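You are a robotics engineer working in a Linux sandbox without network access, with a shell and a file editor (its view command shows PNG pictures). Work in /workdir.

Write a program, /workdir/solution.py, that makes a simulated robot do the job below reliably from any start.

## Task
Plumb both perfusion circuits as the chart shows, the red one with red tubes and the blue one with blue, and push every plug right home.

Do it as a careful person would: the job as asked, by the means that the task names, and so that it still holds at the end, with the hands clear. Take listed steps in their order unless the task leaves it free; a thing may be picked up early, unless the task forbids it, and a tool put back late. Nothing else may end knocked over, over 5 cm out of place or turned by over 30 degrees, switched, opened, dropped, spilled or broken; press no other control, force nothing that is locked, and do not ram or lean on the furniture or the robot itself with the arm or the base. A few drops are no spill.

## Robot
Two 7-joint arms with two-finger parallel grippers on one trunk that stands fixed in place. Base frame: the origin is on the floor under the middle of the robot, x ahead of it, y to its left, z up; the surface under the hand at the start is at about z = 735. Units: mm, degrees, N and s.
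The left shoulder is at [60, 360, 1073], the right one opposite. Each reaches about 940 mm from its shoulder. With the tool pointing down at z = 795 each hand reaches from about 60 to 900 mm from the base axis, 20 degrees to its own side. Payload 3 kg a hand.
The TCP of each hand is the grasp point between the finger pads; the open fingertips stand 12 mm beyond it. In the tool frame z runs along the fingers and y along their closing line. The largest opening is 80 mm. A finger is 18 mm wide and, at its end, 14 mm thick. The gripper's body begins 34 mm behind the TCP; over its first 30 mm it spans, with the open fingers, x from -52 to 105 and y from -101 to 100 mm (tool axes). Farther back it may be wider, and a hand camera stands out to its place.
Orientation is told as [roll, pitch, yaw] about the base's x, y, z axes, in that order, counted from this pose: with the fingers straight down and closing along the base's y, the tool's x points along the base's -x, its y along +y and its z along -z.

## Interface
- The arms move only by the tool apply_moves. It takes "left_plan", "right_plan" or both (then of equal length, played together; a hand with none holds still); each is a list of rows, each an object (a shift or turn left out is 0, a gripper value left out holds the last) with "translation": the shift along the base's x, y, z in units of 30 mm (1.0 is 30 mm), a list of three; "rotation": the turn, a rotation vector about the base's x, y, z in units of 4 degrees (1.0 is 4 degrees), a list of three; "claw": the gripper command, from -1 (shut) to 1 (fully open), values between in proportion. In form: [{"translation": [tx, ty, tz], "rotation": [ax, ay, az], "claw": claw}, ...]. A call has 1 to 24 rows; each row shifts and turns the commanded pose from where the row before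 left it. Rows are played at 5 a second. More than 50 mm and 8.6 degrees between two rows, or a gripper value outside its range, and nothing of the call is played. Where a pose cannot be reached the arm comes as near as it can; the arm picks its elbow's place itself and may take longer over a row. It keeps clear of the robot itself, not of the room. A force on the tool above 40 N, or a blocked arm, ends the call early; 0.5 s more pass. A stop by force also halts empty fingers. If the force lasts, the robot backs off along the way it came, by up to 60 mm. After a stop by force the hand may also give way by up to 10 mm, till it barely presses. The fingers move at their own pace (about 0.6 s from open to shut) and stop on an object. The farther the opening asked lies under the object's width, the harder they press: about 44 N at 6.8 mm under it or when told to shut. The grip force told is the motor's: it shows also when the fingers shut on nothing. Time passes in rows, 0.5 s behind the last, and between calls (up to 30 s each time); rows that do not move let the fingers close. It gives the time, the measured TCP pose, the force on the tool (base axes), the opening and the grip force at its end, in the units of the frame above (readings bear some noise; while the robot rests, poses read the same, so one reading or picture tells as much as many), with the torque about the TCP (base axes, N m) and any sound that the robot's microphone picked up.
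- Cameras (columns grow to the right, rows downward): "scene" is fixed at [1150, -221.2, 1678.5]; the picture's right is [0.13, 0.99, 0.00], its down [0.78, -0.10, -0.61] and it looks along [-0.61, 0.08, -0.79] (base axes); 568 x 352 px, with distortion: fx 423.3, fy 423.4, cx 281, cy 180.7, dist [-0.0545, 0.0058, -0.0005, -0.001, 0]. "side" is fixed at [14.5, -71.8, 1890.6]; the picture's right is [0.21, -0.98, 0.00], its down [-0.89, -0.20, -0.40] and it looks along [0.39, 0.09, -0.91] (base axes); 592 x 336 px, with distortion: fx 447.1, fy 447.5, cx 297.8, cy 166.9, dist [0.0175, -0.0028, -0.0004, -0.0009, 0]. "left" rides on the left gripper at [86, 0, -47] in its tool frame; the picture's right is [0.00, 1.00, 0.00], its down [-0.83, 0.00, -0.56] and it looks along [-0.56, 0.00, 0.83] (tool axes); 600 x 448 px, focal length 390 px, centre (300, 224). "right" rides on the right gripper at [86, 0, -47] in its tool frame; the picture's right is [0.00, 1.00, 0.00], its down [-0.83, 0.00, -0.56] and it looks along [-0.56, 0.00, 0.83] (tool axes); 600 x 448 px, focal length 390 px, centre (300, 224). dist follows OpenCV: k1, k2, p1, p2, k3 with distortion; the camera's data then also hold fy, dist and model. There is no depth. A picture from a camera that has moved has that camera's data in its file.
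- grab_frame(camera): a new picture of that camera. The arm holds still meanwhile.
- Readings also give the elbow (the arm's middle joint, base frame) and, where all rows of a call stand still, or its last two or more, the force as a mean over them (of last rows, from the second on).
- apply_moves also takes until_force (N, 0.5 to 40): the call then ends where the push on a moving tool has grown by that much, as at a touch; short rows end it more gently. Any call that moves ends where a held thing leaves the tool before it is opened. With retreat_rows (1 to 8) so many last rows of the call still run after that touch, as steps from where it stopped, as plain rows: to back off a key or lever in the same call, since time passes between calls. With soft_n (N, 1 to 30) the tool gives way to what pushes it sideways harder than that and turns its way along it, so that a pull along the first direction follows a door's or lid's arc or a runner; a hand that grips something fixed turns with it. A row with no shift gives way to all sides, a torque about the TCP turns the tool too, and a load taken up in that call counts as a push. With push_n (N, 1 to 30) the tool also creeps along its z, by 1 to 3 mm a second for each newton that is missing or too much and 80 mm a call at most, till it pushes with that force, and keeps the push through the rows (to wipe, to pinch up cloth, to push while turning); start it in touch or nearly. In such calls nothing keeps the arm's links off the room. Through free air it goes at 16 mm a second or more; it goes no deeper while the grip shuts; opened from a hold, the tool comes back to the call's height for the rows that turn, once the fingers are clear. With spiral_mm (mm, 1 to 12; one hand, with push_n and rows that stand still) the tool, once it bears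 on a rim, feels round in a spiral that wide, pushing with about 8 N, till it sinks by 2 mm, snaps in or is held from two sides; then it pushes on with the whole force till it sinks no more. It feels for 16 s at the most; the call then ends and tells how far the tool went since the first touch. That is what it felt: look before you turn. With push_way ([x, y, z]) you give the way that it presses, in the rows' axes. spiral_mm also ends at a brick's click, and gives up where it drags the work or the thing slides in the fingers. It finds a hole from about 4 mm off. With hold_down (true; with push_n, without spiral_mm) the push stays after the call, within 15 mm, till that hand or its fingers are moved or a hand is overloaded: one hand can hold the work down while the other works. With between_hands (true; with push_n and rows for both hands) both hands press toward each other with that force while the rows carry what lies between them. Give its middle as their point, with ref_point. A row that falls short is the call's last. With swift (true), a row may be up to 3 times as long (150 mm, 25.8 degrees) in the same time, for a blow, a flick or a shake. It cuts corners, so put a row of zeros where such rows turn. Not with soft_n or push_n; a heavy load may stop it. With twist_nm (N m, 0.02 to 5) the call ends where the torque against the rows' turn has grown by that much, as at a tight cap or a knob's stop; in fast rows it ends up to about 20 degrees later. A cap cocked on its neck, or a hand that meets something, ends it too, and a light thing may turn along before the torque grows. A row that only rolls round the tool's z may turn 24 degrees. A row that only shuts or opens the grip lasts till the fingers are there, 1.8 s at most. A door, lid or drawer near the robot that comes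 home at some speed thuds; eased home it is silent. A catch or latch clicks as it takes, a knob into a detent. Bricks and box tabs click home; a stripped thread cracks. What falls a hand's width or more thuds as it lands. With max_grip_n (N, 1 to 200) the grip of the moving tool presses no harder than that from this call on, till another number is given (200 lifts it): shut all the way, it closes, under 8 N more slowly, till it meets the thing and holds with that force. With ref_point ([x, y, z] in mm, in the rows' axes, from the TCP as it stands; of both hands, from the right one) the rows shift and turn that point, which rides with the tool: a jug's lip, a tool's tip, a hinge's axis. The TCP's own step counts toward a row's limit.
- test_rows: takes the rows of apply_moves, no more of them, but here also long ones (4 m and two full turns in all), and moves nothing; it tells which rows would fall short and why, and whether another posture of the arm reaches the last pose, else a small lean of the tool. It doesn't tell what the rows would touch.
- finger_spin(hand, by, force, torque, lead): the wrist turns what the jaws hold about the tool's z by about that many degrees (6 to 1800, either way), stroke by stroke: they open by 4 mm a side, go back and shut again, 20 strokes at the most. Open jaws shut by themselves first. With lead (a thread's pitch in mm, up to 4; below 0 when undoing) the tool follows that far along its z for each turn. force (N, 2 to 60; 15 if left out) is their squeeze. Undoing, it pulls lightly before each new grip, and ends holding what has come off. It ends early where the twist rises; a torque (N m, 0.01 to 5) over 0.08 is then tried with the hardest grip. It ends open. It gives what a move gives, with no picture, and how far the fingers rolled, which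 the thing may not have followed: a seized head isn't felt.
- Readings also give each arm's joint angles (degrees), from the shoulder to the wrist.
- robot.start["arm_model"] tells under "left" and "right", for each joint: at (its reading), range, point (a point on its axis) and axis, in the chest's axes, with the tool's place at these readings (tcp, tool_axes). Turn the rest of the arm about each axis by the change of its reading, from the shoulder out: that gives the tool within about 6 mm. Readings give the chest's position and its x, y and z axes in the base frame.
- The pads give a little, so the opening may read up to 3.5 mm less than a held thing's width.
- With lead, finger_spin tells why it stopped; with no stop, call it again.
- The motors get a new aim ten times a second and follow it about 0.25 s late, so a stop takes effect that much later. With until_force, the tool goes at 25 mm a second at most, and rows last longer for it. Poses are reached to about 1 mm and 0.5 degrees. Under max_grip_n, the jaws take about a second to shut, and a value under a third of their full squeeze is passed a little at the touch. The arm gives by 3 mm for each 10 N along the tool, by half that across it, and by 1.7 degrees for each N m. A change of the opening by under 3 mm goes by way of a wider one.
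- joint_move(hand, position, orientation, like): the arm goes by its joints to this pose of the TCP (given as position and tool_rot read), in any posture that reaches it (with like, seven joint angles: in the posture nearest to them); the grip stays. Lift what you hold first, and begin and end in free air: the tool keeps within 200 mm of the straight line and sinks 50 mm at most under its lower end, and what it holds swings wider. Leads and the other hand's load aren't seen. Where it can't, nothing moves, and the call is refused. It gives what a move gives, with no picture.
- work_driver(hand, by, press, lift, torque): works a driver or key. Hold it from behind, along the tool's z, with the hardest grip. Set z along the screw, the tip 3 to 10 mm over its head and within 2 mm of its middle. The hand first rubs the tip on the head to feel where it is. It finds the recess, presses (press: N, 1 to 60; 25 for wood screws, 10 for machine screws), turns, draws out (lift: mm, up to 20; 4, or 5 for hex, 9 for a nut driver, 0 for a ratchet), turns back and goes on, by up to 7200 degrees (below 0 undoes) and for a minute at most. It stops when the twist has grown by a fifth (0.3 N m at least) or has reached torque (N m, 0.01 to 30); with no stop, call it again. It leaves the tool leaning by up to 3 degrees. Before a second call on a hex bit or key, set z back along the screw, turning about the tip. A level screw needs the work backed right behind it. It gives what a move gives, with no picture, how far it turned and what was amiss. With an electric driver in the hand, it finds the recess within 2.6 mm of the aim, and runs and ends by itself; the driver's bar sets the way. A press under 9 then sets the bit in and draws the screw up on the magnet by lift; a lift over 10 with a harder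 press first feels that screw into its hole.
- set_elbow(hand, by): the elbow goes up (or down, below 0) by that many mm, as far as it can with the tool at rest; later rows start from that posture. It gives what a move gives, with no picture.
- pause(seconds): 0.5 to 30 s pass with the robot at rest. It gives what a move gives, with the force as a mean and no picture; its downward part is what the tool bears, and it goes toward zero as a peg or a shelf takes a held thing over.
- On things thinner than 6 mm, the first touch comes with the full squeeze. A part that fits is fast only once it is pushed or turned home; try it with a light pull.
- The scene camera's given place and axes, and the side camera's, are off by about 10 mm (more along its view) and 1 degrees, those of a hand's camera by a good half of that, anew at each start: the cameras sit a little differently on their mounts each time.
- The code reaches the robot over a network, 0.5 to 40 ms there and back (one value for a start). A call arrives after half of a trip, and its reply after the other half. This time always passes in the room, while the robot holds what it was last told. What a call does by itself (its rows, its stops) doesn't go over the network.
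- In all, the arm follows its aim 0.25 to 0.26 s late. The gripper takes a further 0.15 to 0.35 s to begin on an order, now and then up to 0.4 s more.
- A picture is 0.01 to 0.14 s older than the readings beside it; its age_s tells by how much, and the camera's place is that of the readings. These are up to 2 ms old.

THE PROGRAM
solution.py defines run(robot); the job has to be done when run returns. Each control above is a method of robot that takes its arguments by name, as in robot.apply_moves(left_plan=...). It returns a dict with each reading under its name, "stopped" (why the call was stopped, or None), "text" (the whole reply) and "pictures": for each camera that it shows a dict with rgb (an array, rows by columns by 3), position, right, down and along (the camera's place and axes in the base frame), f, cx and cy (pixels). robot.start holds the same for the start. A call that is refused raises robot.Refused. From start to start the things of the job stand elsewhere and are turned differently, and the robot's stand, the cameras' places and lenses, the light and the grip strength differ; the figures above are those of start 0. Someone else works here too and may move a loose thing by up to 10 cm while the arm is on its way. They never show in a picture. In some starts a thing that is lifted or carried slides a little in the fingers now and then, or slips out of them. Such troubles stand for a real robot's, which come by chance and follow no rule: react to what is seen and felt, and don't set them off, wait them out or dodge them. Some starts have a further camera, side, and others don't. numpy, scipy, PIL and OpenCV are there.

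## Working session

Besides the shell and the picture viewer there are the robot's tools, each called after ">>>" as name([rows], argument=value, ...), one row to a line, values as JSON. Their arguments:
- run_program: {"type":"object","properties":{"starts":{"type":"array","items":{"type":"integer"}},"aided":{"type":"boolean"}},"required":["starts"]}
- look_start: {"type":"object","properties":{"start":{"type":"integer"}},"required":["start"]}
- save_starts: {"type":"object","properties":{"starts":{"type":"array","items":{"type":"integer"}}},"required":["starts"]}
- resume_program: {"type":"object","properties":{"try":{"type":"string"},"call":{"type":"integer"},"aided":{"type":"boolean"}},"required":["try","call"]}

Start 0 reads:
time: 0.0
left_position: [589.1, 202.1, 1030.3]
left_tool_rot: [0.0, 0.0, 0.0]
left_force: [-0.5, 0.0, 0.0]
left_wrist_torque: [0.0, 0.02, -0.03]
left_grip_width: 79.9
left_grasp_force: 0.0
left_joint angles: [11.4, 3.2, 5.3, 120.9, -0.4, 55.9, 16.9]
left_elbow: [154.1, 334.0, 1385.0]
right_position: [565.5, -322.0, 1051.7]
right_tool_rot: [0.0, 0.0, 0.0]
right_force: [-0.6, -0.2, -0.9]
right_wrist_torque: [0.0, -0.02, 0.01]
right_grip_width: 80.2
right_grasp_force: 0.0
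right_joint angles: [1.0, -5.7, 3.3, 128.2, 0.4, 57.5, 4.0]
right_elbow: [111.1, -354.1, 1396.5]
chest position: [-0.1, 0.2, 1073.1]
chest axes: [[1.0, 0.0, 0.0], [0.0, 1.0, 0.0], [0.0, 0.0, 1.0]]
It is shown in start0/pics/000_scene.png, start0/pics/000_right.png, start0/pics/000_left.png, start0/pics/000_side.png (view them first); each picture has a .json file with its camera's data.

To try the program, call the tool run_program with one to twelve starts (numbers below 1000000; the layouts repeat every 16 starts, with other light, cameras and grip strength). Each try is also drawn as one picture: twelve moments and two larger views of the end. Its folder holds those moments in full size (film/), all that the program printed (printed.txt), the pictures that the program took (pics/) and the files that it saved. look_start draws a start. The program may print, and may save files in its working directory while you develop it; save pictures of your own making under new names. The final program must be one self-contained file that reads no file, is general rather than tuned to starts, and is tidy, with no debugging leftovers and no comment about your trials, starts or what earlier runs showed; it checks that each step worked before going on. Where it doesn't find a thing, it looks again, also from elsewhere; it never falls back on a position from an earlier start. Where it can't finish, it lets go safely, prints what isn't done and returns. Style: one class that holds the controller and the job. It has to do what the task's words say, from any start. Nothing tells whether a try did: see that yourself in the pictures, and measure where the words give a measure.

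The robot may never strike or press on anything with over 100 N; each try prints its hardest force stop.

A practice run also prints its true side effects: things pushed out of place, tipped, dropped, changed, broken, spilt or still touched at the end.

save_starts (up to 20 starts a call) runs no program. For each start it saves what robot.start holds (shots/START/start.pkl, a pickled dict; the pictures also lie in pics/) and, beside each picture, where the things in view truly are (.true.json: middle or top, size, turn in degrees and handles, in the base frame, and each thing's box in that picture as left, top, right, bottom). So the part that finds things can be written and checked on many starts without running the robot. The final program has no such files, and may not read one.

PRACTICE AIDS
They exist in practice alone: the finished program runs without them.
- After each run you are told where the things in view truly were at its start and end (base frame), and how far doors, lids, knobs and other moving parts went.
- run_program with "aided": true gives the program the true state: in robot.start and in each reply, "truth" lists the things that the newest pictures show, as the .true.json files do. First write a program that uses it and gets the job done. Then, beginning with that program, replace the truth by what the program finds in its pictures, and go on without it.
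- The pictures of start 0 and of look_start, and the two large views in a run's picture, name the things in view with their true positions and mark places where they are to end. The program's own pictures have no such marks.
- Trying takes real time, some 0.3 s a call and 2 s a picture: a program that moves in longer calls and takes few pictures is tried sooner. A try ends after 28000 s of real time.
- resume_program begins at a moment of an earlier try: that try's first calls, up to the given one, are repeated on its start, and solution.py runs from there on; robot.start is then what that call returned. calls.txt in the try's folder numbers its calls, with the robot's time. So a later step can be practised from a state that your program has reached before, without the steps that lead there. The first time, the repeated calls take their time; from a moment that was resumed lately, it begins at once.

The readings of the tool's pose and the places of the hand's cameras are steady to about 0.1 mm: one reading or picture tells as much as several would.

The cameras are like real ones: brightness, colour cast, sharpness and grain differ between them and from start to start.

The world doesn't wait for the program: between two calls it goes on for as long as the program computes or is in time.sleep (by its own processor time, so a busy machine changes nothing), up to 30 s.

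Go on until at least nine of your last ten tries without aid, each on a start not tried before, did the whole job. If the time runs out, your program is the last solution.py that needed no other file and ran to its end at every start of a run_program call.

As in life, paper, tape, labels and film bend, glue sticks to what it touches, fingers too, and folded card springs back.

```bash
cd /workdir; ls -laR . | head -50; cat start0/pics/*.json; nproc; free -g; python3 -V
```

```text
.:
total 16
drwxr-xr-x  4 agent agent 4096 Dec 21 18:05 .
drwxr-xr-x 22 root  root  4096 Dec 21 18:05 ..
drwxr-xr-x  2 agent agent 4096 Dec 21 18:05 pics
drwxr-xr-x  3 agent agent 4096 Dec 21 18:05 start0

./pics:
total 8
drwxr-xr-x 2 agent agent 4096 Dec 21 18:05 .
drwxr-xr-x 4 agent agent 4096 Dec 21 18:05 ..

./start0:
total 12
drwxr-xr-x 3 agent agent 4096 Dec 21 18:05 .
drwxr-xr-x 4 agent agent 4096 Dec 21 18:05 ..
drwxr-xr-x 2 agent agent 4096 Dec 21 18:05 pics

./start0/pics:
total 1172
drwxr-xr-x 2 agent agent   4096 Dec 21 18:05 .
drwxr-xr-x 3 agent agent   4096 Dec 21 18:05 ..
-rw-r--r-- 1 agent agent    195 Jan  1  1970 000_left.json
-rw-r--r-- 1 agent agent 323200 Jan  1  1970 000_left.png
-rw-r--r-- 1 agent agent    196 Jan  1  1970 000_right.json
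-rw-r--r-- 1 agent agent 306753 Jan  1  1970 000_right.png
-rw-r--r-- 1 agent agent    276 Jan  1  1970 000_scene.json
-rw-r--r-- 1 agent agent 269812 Jan  1  1970 000_scene.png
-rw-r--r-- 1 agent agent    275 Jan  1  1970 000_side.json
-rw-r--r-- 1 agent agent 273720 Jan  1  1970 000_side.png
{"position": [503.5, 201.8, 1077.8], "right": [0.0006, 1.0, -0.0006], "down": [0.8271, -0.0001, 0.5621], "along": [0.5621, -0.0008, -0.8271], "f": 390.0, "cx": 300.0, "cy": 224.0, "age_s": 0.022}{"position": [480.0, -322.7, 1098.8], "right": [0.0008, 1.0, -0.0004], "down": [0.8269, -0.0005, 0.5623], "along": [0.5623, -0.0007, -0.8269], "f": 390.0, "cx": 300.0, "cy": 224.0, "age_s": 0.031}{"position": [1150.0, -221.2, 1678.5], "right": [0.1329, 0.9911, 0.0], "down": [0.7819, -0.1049, -0.6145], "along": [-0.6091, 0.0817, -0.7889], "f": 423.3, "cx": 281.0, "cy": 180.7, "fy": 423.4, "dist": [-0.0545, 0.0058, -0.0005, -0.001, 0], "model": "radial", "age_s": 0.029}{"position": [14.5, -71.8, 1890.6], "right": [0.2145, -0.9767, 0.0], "down": [-0.8936, -0.1962, -0.4036], "along": [0.3942, 0.0866, -0.9149], "f": 447.1, "cx": 297.8, "cy": 166.9, "fy": 447.5, "dist": [0.0175, -0.0028, -0.0004, -0.0009, 0], "model": "radial", "age_s": 0.052}2
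               total        used        free      shared  buff/cache   available
Mem:               3           0           3           0           0           3
Swap:              0           0           0
Python 3.13.15
```

View /workdir/start0/pics/000_scene.png

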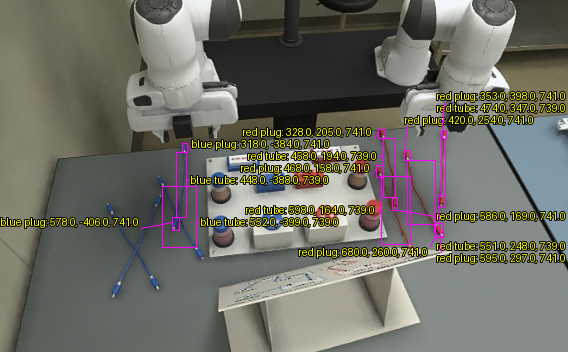

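View /workdir/start0/pics/000_right.png

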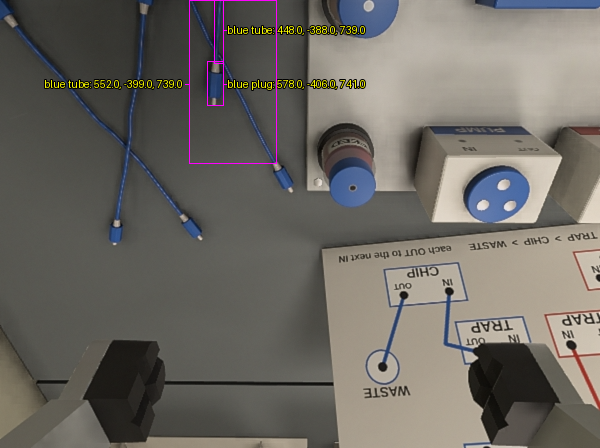

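View /workdir/start0/pics/000_left.png

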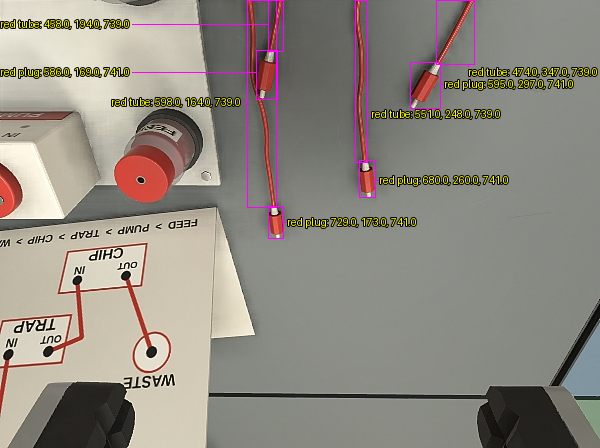

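View /workdir/start0/pics/000_side.png

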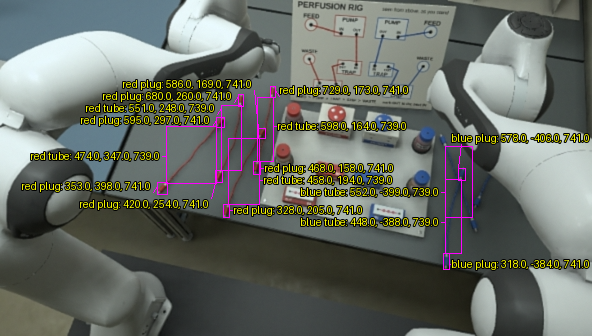

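>>> save_starts(starts=[0,1,2,3,4,5,6,7,8,9,10,11,12,13,14,15])

```text
shots/0: start.pkl, pics/000_scene.true.json, pics/000_right.true.json, pics/000_left.true.json, pics/000_side.true.json
shots/1: start.pkl, pics/000_scene.true.json, pics/000_right.true.json, pics/000_left.true.json, pics/000_side.true.json
shots/2: start.pkl, pics/000_scene.true.json, pics/000_right.true.json, pics/000_left.true.json, pics/000_side.true.json
shots/3: start.pkl, pics/000_scene.true.json, pics/000_right.true.json, pics/000_left.true.json, pics/000_side.true.json
shots/4: start.pkl, pics/000_scene.true.json, pics/000_right.true.json, pics/000_left.true.json, pics/000_side.true.json
shots/5: start.pkl, pics/000_scene.true.json, pics/000_right.true.json, pics/000_left.true.json, pics/000_side.true.json
shots/6: start.pkl, pics/000_scene.true.json, pics/000_right.true.json, pics/000_left.true.json, pics/000_side.true.json
shots/7: start.pkl, pics/000_scene.true.json, pics/000_right.true.json, pics/000_left.true.json, pics/000_side.true.json
shots/8: start.pkl, pics/000_scene.true.json, pics/000_right.true.json, pics/000_left.true.json, pics/000_side.true.json
shots/9: start.pkl, pics/000_scene.true.json, pics/000_right.true.json, pics/000_left.true.json, pics/000_side.true.json
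shots/10: start.pkl, pics/000_scene.true.json, pics/000_right.true.json, pics/000_left.true.json, pics/000_side.true.json
shots/11: start.pkl, pics/000_scene.true.json, pics/000_right.true.json, pics/000_left.true.json, pics/000_side.true.json
shots/12: start.pkl, pics/000_scene.true.json, pics/000_right.true.json, pics/000_left.true.json, pics/000_side.true.json
shots/13: start.pkl, pics/000_scene.true.json, pics/000_right.true.json, pics/000_left.true.json, pics/000_side.true.json
shots/14: start.pkl, pics/000_scene.true.json, pics/000_right.true.json, pics/000_left.true.json, pics/000_side.true.json
shots/15: start.pkl, pics/000_scene.true.json, pics/000_right.true.json, pics/000_left.true.json, pics/000_side.true.json
```

```bash
cd /workdir; ls -R . | head -80
```

```text
.:
pics
shots
start0

./pics:

./shots:
0
1
10
11
12
13
14
15
2
3
4
5
6
7
8
9

./shots/0:
pics
start.pkl

./shots/0/pics:
000_left.json
000_left.png
000_left.true.json
000_right.json
000_right.png
000_right.true.json
000_scene.json
000_scene.png
000_scene.true.json
000_side.json
000_side.png
000_side.true.json

./shots/1:
pics
start.pkl

./shots/1/pics:
000_left.json
000_left.png
000_left.true.json
000_right.json
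000_right.png
000_right.true.json
000_scene.json
000_scene.png
000_scene.true.json
000_side.json
000_side.png
000_side.true.json

./shots/10:
pics
start.pkl

./shots/10/pics:
000_left.json
000_left.png
000_left.true.json
000_right.json
000_right.png
000_right.true.json
000_scene.json
000_scene.png
000_scene.true.json
000_side.json
000_side.png
000_side.true.json

./shots/11:
```

```bash
cd /workdir; for c in scene left right side; do echo; echo $c; cat shots/0/pics/000_$c.true.json; done; python3 -c "
import pickle
d=pickle.load(open('shots/0/start.pkl','rb'))
for k,v in d.items():
    if k=='pictures':
        for c,p in v.items(): print(c,{a:(b if a!='rgb' else b.shape) for a,b in p.items()})
    else: print(k,':',v)
"
```

```text
scene
{"time_s": 0.0, "things": [{"name": "red tube", "centre": [598.0, 164.0, 739.0], "corners": [[708.0, 171.0, 741.0], [708.0, 171.0, 741.0], [489.0, 159.0, 741.0], [489.0, 159.0, 741.0]], "top_z": 741.0, "box": [381, 176, 410, 244]}, {"name": "red plug", "centre": [468.0, 158.0, 741.0], "size": [13.0, 13.0, 30.0], "yaw": -88.0, "tilt": 90, "foot_top_z": [735.0, 748.0], "box": [376, 165, 383, 177]}, {"name": "red plug", "centre": [729.0, 173.0, 741.0], "size": [13.0, 13.0, 30.0], "yaw": -86.0, "tilt": 90, "foot_top_z": [735.0, 748.0]}, {"name": "red tube", "centre": [458.0, 194.0, 739.0], "corners": [[566.0, 174.0, 741.0], [349.0, 205.0, 741.0], [349.0, 205.0, 741.0], [566.0, 174.0, 741.0]], "top_z": 741.0, "box": [383, 138, 395, 197]}, {"name": "red plug", "centre": [328.0, 205.0, 741.0], "size": [13.0, 13.0, 30.0], "yaw": -91.0, "tilt": 90, "foot_top_z": [735.0, 748.0], "box": [378, 129, 385, 138]}, {"name": "red plug", "centre": [586.0, 169.0, 741.0], "size": [13.0, 13.0, 30.0], "yaw": -104.0, "tilt": 90, "foot_top_z": [735.0, 748.0],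 "box": [392, 197, 397, 210]}, {"name": "red tube", "centre": [551.0, 248.0, 739.0], "corners": [[660.0, 256.0, 741.0], [660.0, 256.0, 741.0], [441.0, 252.0, 741.0], [441.0, 252.0, 741.0]], "top_z": 741.0, "box": [407, 160, 435, 224]}, {"name": "red plug", "centre": [420.0, 254.0, 741.0], "size": [13.0, 13.0, 30.0], "yaw": -97.0, "tilt": 90, "foot_top_z": [735.0, 748.0], "box": [404, 150, 410, 160]}, {"name": "red plug", "centre": [680.0, 260.0, 741.0], "size": [13.0, 13.0, 30.0], "yaw": -79.0, "tilt": 90, "foot_top_z": [735.0, 748.0], "box": [434, 223, 443, 237]}, {"name": "red tube", "centre": [474.0, 347.0, 739.0], "corners": [[576.0, 305.0, 741.0], [372.0, 390.0, 741.0], [372.0, 390.0, 741.0], [576.0, 305.0, 741.0]], "top_z": 741.0, "box": [441, 138, 445, 195]}, {"name": "red plug", "centre": [353.0, 398.0, 741.0], "size": [13.0, 13.0, 30.0], "yaw": -113.0, "tilt": 90, "foot_top_z": [735.0, 748.0], "box": [442, 130, 446, 138]}, {"name": "red plug", "centre": [595.0, 297.0, 741.0], "size": [13.0, 13.0, 30.0], "yaw": -113.0, "tilt": 90, "foot_top_z": [735.0, 748.0], "box": [438, 195, 444, 207]}, {"name": "blue tube", "centre": [448.0, -388.0, 739.0], "corners": [[557.0, -403.0, 741.0], [339.0, -383.0, 741.0], [339.0, -383.0, 741.0], [557.0, -403.0, 741.0]], "top_z": 741.0, "box": [176, 152, 186, 217]}, {"name": "blue plug", "centre": [318.0, -384.0, 741.0], "size": [13.0, 13.0, 30.0], "yaw": -87.0, "tilt": 90, "foot_top_z": [735.0, 748.0], "box": [182, 143, 187, 152]}, {"name": "blue plug", "centre": [578.0, -406.0, 741.0], "size": [13.0, 13.0, 30.0], "yaw": -100.0, "tilt": 90, "foot_top_z": [735.0, 748.0], "box": [172, 217, 179, 230]}, {"name": "blue tube", "centre": [552.0, -399.0, 739.0], "corners": [[652.0, -354.0, 741.0], [652.0, -354.0, 741.0], [451.0, -441.0, 741.0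], [451.0, -441.0, 741.0]], "top_z": 741.0, "box": [162, 186, 196, 247]}]}
left
{"time_s": 0.0, "things": [{"name": "red tube", "centre": [598.0, 164.0, 739.0], "corners": [[708.0, 171.0, 741.0], [708.0, 171.0, 741.0], [489.0, 159.0, 741.0], [489.0, 159.0, 741.0]], "top_z": 741.0, "box": [247, 0, 276, 207]}, {"name": "red plug", "centre": [468.0, 158.0, 741.0], "size": [13.0, 13.0, 30.0], "yaw": -88.0, "tilt": 90, "foot_top_z": [735.0, 748.0]}, {"name": "red plug", "centre": [729.0, 173.0, 741.0], "size": [13.0, 13.0, 30.0], "yaw": -86.0, "tilt": 90, "foot_top_z": [735.0, 748.0], "box": [268, 206, 283, 238]}, {"name": "red tube", "centre": [458.0, 194.0, 739.0], "corners": [[566.0, 174.0, 741.0], [349.0, 205.0, 741.0], [349.0, 205.0, 741.0], [566.0, 174.0, 741.0]], "top_z": 741.0, "box": [268, 0, 283, 51]}, {"name": "red plug", "centre": [328.0, 205.0, 741.0], "size": [13.0, 13.0, 30.0], "yaw": -91.0, "tilt": 90, "foot_top_z": [735.0, 748.0]}, {"name": "red plug", "centre": [586.0, 169.0, 741.0], "size": [13.0, 13.0, 30.0], "yaw": -104.0, "tilt": 90, "foot_top_z": [735.0, 748.0], "box": [256, 50, 277, 99]}, {"name": "red tube", "centre": [551.0, 248.0, 739.0], "corners": [[660.0, 256.0, 741.0], [660.0, 256.0, 741.0], [441.0, 252.0, 741.0], [441.0, 252.0, 741.0]], "top_z": 741.0, "box": [355, 0, 367, 162]}, {"name": "red plug", "centre": [420.0, 254.0, 741.0], "size": [13.0, 13.0, 30.0], "yaw": -97.0, "tilt": 90, "foot_top_z": [735.0, 748.0]}, {"name": "red plug", "centre": [680.0, 260.0, 741.0], "size": [13.0, 13.0, 30.0], "yaw": -79.0, "tilt": 90, "foot_top_z": [735.0, 748.0], "box": [359, 160, 375, 197]}, {"name": "red tube", "centre": [474.0, 347.0, 739.0], "corners": [[576.0, 305.0, 741.0], [372.0, 390.0, 741.0], [372.0, 390.0, 741.0], [576.0, 305.0, 741.0]], "top_z":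 741.0, "box": [436, 0, 474, 64]}, {"name": "red plug", "centre": [353.0, 398.0, 741.0], "size": [13.0, 13.0, 30.0], "yaw": -113.0, "tilt": 90, "foot_top_z": [735.0, 748.0]}, {"name": "red plug", "centre": [595.0, 297.0, 741.0], "size": [13.0, 13.0, 30.0], "yaw": -113.0, "tilt": 90, "foot_top_z": [735.0, 748.0], "box": [410, 62, 440, 108]}, {"name": "blue tube", "centre": [448.0, -388.0, 739.0], "corners": [[557.0, -403.0, 741.0], [339.0, -383.0, 741.0], [339.0, -383.0, 741.0], [557.0, -403.0, 741.0]], "top_z": 741.0}, {"name": "blue plug", "centre": [318.0, -384.0, 741.0], "size": [13.0, 13.0, 30.0], "yaw": -87.0, "tilt": 90, "foot_top_z": [735.0, 748.0]}, {"name": "blue plug", "centre": [578.0, -406.0, 741.0], "size": [13.0, 13.0, 30.0], "yaw": -100.0, "tilt": 90, "foot_top_z": [735.0, 748.0]}, {"name": "blue tube", "centre": [552.0, -399.0, 739.0], "corners": [[652.0, -354.0, 741.0], [652.0, -354.0, 741.0], [451.0, -441.0, 741.0], [451.0, -441.0, 741.0]], "top_z": 741.0}]}
right
{"time_s": 0.0, "things": [{"name": "red tube", "centre": [598.0, 164.0, 739.0], "corners": [[708.0, 171.0, 741.0], [708.0, 171.0, 741.0], [489.0, 159.0, 741.0], [489.0, 159.0, 741.0]], "top_z": 741.0}, {"name": "red plug", "centre": [468.0, 158.0, 741.0], "size": [13.0, 13.0, 30.0], "yaw": -88.0, "tilt": 90, "foot_top_z": [735.0, 748.0]}, {"name": "red plug", "centre": [729.0, 173.0, 741.0], "size": [13.0, 13.0, 30.0], "yaw": -86.0, "tilt": 90, "foot_top_z": [735.0, 748.0]}, {"name": "red tube", "centre": [458.0, 194.0, 739.0], "corners": [[566.0, 174.0, 741.0], [349.0, 205.0, 741.0], [349.0, 205.0, 741.0], [566.0, 174.0, 741.0]], "top_z": 741.0}, {"name": "red plug", "centre": [328.0, 205.0, 741.0], "size": [13.0, 13.0, 30.0], "yaw": -91.0, "tilt": 90, "foot_top_z": [735.0, 748.0]}, {"name":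 "red plug", "centre": [586.0, 169.0, 741.0], "size": [13.0, 13.0, 30.0], "yaw": -104.0, "tilt": 90, "foot_top_z": [735.0, 748.0]}, {"name": "red tube", "centre": [551.0, 248.0, 739.0], "corners": [[660.0, 256.0, 741.0], [660.0, 256.0, 741.0], [441.0, 252.0, 741.0], [441.0, 252.0, 741.0]], "top_z": 741.0}, {"name": "red plug", "centre": [420.0, 254.0, 741.0], "size": [13.0, 13.0, 30.0], "yaw": -97.0, "tilt": 90, "foot_top_z": [735.0, 748.0]}, {"name": "red plug", "centre": [680.0, 260.0, 741.0], "size": [13.0, 13.0, 30.0], "yaw": -79.0, "tilt": 90, "foot_top_z": [735.0, 748.0]}, {"name": "red tube", "centre": [474.0, 347.0, 739.0], "corners": [[576.0, 305.0, 741.0], [372.0, 390.0, 741.0], [372.0, 390.0, 741.0], [576.0, 305.0, 741.0]], "top_z": 741.0}, {"name": "red plug", "centre": [353.0, 398.0, 741.0], "size": [13.0, 13.0, 30.0], "yaw": -113.0, "tilt": 90, "foot_top_z": [735.0, 748.0]}, {"name": "red plug", "centre": [595.0, 297.0, 741.0], "size": [13.0, 13.0, 30.0], "yaw": -113.0, "tilt": 90, "foot_top_z": [735.0, 748.0]}, {"name": "blue tube", "centre": [448.0, -388.0, 739.0], "corners": [[557.0, -403.0, 741.0], [339.0, -383.0, 741.0], [339.0, -383.0, 741.0], [557.0, -403.0, 741.0]], "top_z": 741.0, "box": [214, 0, 223, 63]}, {"name": "blue plug", "centre": [318.0, -384.0, 741.0], "size": [13.0, 13.0, 30.0], "yaw": -87.0, "tilt": 90, "foot_top_z": [735.0, 748.0]}, {"name": "blue plug", "centre": [578.0, -406.0, 741.0], "size": [13.0, 13.0, 30.0], "yaw": -100.0, "tilt": 90, "foot_top_z": [735.0, 748.0], "box": [207, 61, 223, 105]}, {"name": "blue tube", "centre": [552.0, -399.0, 739.0], "corners": [[652.0, -354.0, 741.0], [652.0, -354.0, 741.0], [451.0, -441.0, 741.0], [451.0, -441.0, 741.0]], "top_z": 741.0, "box": [189, 0, 276, 163]}]}
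side
{"time_s": 0.0, "things": [{"name": "red tube", "centre": [598.0, 164.0, 739.0], "corners": [[708.0, 171.0, 741.0], [708.0, 171.0, 741.0], [489.0, 159.0, 741.0], [489.0, 159.0, 741.0]], "top_z": 741.0, "box": [257, 97, 273, 161]}, {"name": "red plug", "centre": [468.0, 158.0, 741.0], "size": [13.0, 13.0, 30.0], "yaw": -88.0, "tilt": 90, "foot_top_z": [735.0, 748.0], "box": [253, 161, 260, 174]}, {"name": "red plug", "centre": [729.0, 173.0, 741.0], "size": [13.0, 13.0, 30.0], "yaw": -86.0, "tilt": 90, "foot_top_z": [735.0, 748.0], "box": [270, 86, 275, 97]}, {"name": "red tube", "centre": [458.0, 194.0, 739.0], "corners": [[566.0, 174.0, 741.0], [349.0, 205.0, 741.0], [349.0, 205.0, 741.0], [566.0, 174.0, 741.0]], "top_z": 741.0, "box": [228, 138, 259, 204]}, {"name": "red plug", "centre": [328.0, 205.0, 741.0], "size": [13.0, 13.0, 30.0], "yaw": -91.0, "tilt": 90, "foot_top_z": [735.0, 748.0], "box": [223, 204, 229, 217]}, {"name": "red plug", "centre": [586.0, 169.0, 741.0], "size": [13.0, 13.0, 30.0], "yaw": -104.0, "tilt": 90, "foot_top_z": [735.0, 748.0], "box": [258, 128, 265, 138]}, {"name": "red tube", "centre": [551.0, 248.0, 739.0], "corners": [[660.0, 256.0, 741.0], [660.0, 256.0, 741.0], [441.0, 252.0, 741.0], [441.0, 252.0, 741.0]], "top_z": 741.0, "box": [221, 105, 241, 170]}, {"name": "red plug", "centre": [420.0, 254.0, 741.0], "size": [13.0, 13.0, 30.0], "yaw": -97.0, "tilt": 90, "foot_top_z": [735.0, 748.0], "box": [215, 170, 222, 182]}, {"name": "red plug", "centre": [680.0, 260.0, 741.0], "size": [13.0, 13.0, 30.0], "yaw": -79.0, "tilt": 90, "foot_top_z": [735.0, 748.0], "box": [238, 94, 243, 106]}, {"name": "red tube", "centre": [474.0, 347.0, 739.0], "corners": [[576.0, 305.0, 741.0], [372.0, 390.0, 741.0], [372.0, 390.0, 741.0], [576.0, 305.0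, 741.0]], "top_z": 741.0, "box": [166, 126, 216, 183]}, {"name": "red plug", "centre": [353.0, 398.0, 741.0], "size": [13.0, 13.0, 30.0], "yaw": -113.0, "tilt": 90, "foot_top_z": [735.0, 748.0], "box": [157, 182, 167, 194]}, {"name": "red plug", "centre": [595.0, 297.0, 741.0], "size": [13.0, 13.0, 30.0], "yaw": -113.0, "tilt": 90, "foot_top_z": [735.0, 748.0], "box": [216, 117, 224, 127]}, {"name": "blue tube", "centre": [448.0, -388.0, 739.0], "corners": [[557.0, -403.0, 741.0], [339.0, -383.0, 741.0], [339.0, -383.0, 741.0], [557.0, -403.0, 741.0]], "top_z": 741.0, "box": [445, 179, 461, 253]}, {"name": "blue plug", "centre": [318.0, -384.0, 741.0], "size": [13.0, 13.0, 30.0], "yaw": -87.0, "tilt": 90, "foot_top_z": [735.0, 748.0], "box": [443, 253, 449, 269]}, {"name": "blue plug", "centre": [578.0, -406.0, 741.0], "size": [13.0, 13.0, 30.0], "yaw": -100.0, "tilt": 90, "foot_top_z": [735.0, 748.0], "box": [458, 168, 465, 180]}, {"name": "blue tube", "centre": [552.0, -399.0, 739.0], "corners": [[652.0, -354.0, 741.0], [652.0, -354.0, 741.0], [451.0, -441.0, 741.0], [451.0, -441.0, 741.0]], "top_z": 741.0, "box": [445, 146, 472, 217]}]}stopped : None
text : time: 0.0
left_position: [589.1, 202.1, 1030.3]
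left_tool_rot: [0.0, 0.0, 0.0]
left_force: [-0.5, 0.0, 0.0]
left_wrist_torque: [0.0, 0.02, -0.03]
left_grip_width: 79.9
left_grasp_force: 0.0
left_joint angles: [11.4, 3.2, 5.3, 120.9, -0.4, 55.9, 16.9]
left_elbow: [154.1, 334.0, 1385.0]
right_position: [565.5, -322.0, 1051.7]
right_tool_rot: [0.0, 0.0, 0.0]
right_force: [-0.6, -0.2, -0.9]
right_wrist_torque: [0.0, -0.02, 0.01]
right_grip_width: 80.2
right_grasp_force: 0.0
right_joint angles: [1.0, -5.7, 3.3, 128.2, 0.4, 57.5, 4.0]
right_elbow: [111.1, -354.1, 1396.5]
chest position: [-0.1, 0.2, 1073.1]
chest axes: [[1.0, 0.0, 0.0], [0.0, 1.0, 0.0], [0.0, 0.0, 1.0]]
time : 0.0
left_position : [589.1, 202.1, 1030.3]
left_tool_rot : [0.0, 0.0, 0.0]
left_force : [-0.5, 0.0, 0.0]
left_wrist_torque : [0.0, 0.02, -0.03]
left_grip_width : 79.9
left_grasp_force : 0.0
left_joint angles : [11.4, 3.2, 5.3, 120.9, -0.4, 55.9, 16.9]
left_elbow : [154.1, 334.0, 1385.0]
right_position : [565.5, -322.0, 1051.7]
right_tool_rot : [0.0, 0.0, 0.0]
right_force : [-0.6, -0.2, -0.9]
right_wrist_torque : [0.0, -0.02, 0.01]
right_grip_width : 80.2
right_grasp_force : 0.0
right_joint angles : [1.0, -5.7, 3.3, 128.2, 0.4, 57.5, 4.0]
right_elbow : [111.1, -354.1, 1396.5]
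chest position : [-0.1, 0.2, 1073.1]
chest axes : [[1.0, 0.0, 0.0], [0.0, 1.0, 0.0], [0.0, 0.0, 1.0]]
scene {'position': array([1150. , -221.2, 1678.5]), 'right': array([0.1329, 0.9911, 0.    ]), 'down': array([ 0.7819, -0.1049, -0.6145]), 'along': array([-0.6091,  0.0817, -0.7889]), 'f': 423.3, 'cx': 281.0, 'cy': 180.7, 'fy': 423.4, 'dist': array([-0.0545,  0.0058, -0.0005, -0.001 ,  0.    ]), 'model': 'radial', 'age_s': 0.029, 'rgb': (352, 568, 3)}
right {'position': array([ 480. , -322.7, 1098.8]), 'right': array([ 8.e-04,  1.e+00, -4.e-04]), 'down': array([ 8.269e-01, -5.000e-04,  5.623e-01]), 'along': array([ 5.623e-01, -7.000e-04, -8.269e-01]), 'f': 390.0, 'cx': 300.0, 'cy': 224.0, 'age_s': 0.031, 'rgb': (448, 600, 3)}
left {'position': array([ 503.5,  201.8, 1077.8]), 'right': array([ 6.e-04,  1.e+00, -6.e-04]), 'down': array([ 8.271e-01, -1.000e-04,  5.621e-01]), 'along': array([ 5.621e-01, -8.000e-04, -8.271e-01]), 'f': 390.0, 'cx': 300.0, 'cy': 224.0, 'age_s': 0.022, 'rgb': (448, 600, 3)}
side {'position': array([  14.5,  -71.8, 1890.6]), 'right': array([ 0.2145, -0.9767,  0.    ]), 'down': array([-0.8936, -0.1962, -0.4036]), 'along': array([ 0.3942,  0.0866, -0.9149]), 'f': 447.1, 'cx': 297.8, 'cy': 166.9, 'fy': 447.5, 'dist': array([ 0.0175, -0.0028, -0.0004, -0.0009,  0.    ]), 'model': 'radial', 'age_s': 0.052, 'rgb': (336, 592, 3)}
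arm_model : {'left': {'at': [11.44, 3.18, 5.26, 120.91, -0.35, 55.93, 16.89], 'range': [[-164.0, 164.0], [-99.0, 99.0], [-164.0, 164.0], [6.0, 174.0], [-164.0, 164.0], [-33.0, 179.0], [-209.0, 119.0]], 'point': [[60.0, 360.0, 0.0], [60.0, 360.0, 0.0], [77.2, 356.5, 315.5], [156.1, 332.8, 311.0], [504.8, 227.5, 164.2], [504.8, 227.5, 164.2], [589.0, 201.9, 57.2]], 'axis': [[0.0, 0.0, -1.0], [0.1984, 0.9801, 0.0], [-0.0543, 0.011, -0.9985], [0.2872, 0.9579, -0.0051], [-0.7927, 0.2406, 0.5602], [0.2905, 0.9569, 0.0], [-0.0001, 0.0, 1.0]], 'slides': [False, False, False, False, False, False, False], 'tcp': [589.0, 201.9, -42.8], 'tool_axes': [[-1.0, 0.0, -0.0001], [0.0, 1.0, 0.0], [0.0001, 0.0, -1.0]]}, 'right': {'at': [0.96, -5.67, 3.26, 128.2, 0.38, 57.47, 4.0], 'range': [[-164.0, 164.0], [-99.0, 99.0], [-164.0, 164.0], [6.0, 174.0], [-164.0, 164.0], [-33.0, 179.0], [-209.0, 119.0]], 'point': [[60.0, -360.0, 0.0], [60.0, -360.0, 0.0], [28.8, -360.5, 314.5], [110.6, -354.5, 322.6], [477.8, -328.2, 185.6], [477.8, -328.2, 185.6], [565.6, -322.1, 78.6]], 'axis': [[0.0, 0.0, 1.0], [-0.0167, 0.9999, 0.0], [-0.0989, -0.0017, 0.9951], [-0.0733, 0.9973, -0.0056], [0.841, 0.0588, -0.5378], [-0.0697, 0.9976, 0.0], [0.0, 0.0, -1.0]], 'slides': [False, False, False, False, False, False, False], 'tcp': [565.6, -322.1, -21.4], 'tool_axes': [[-1.0, 0.0001, 0.0], [0.0001, 1.0, 0.0], [0.0, 0.0, -1.0]]}}
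```

```bash
cd /workdir; mkdir -p v; python3 -c "
from PIL import Image
import os
ims=[Image.open(f'shots/{i}/pics/000_scene.png') for i in range(16)]
print([i.size for i in ims])
print([os.path.exists(f'shots/{i}/pics/000_side.png') for i in range(16)])
W=max(i.size[0] for i in ims);H=max(i.size[1] for i in ims)
for k in range(2):
    m=Image.new('RGB',(W*3,H*3))
    for j,i in enumerate(ims[k*9:k*9+9]): m.paste(i,((j%3)*W,(j//3)*H))
    m.save(f'v/scenes{k}.png')
ims[0].resize((568*3,352*3),Image.LANCZOS).save('v/s0.png')
i=Image.open('shots/0/pics/000_side.png'); i.resize((i.size[0]*3,i.size[1]*3),Image.LANCZOS).save('v/sd0.png')
"
```

```text
[(568, 352), (568, 352), (568, 352), (568, 352), (568, 352), (568, 352), (568, 352), (568, 352), (568, 352), (568, 352), (568, 352), (568, 352), (568, 352), (568, 352), (568, 352), (568, 352)]
[True, True, True, True, True, True, True, True, True, True, True, True, True, True, True, True]
```

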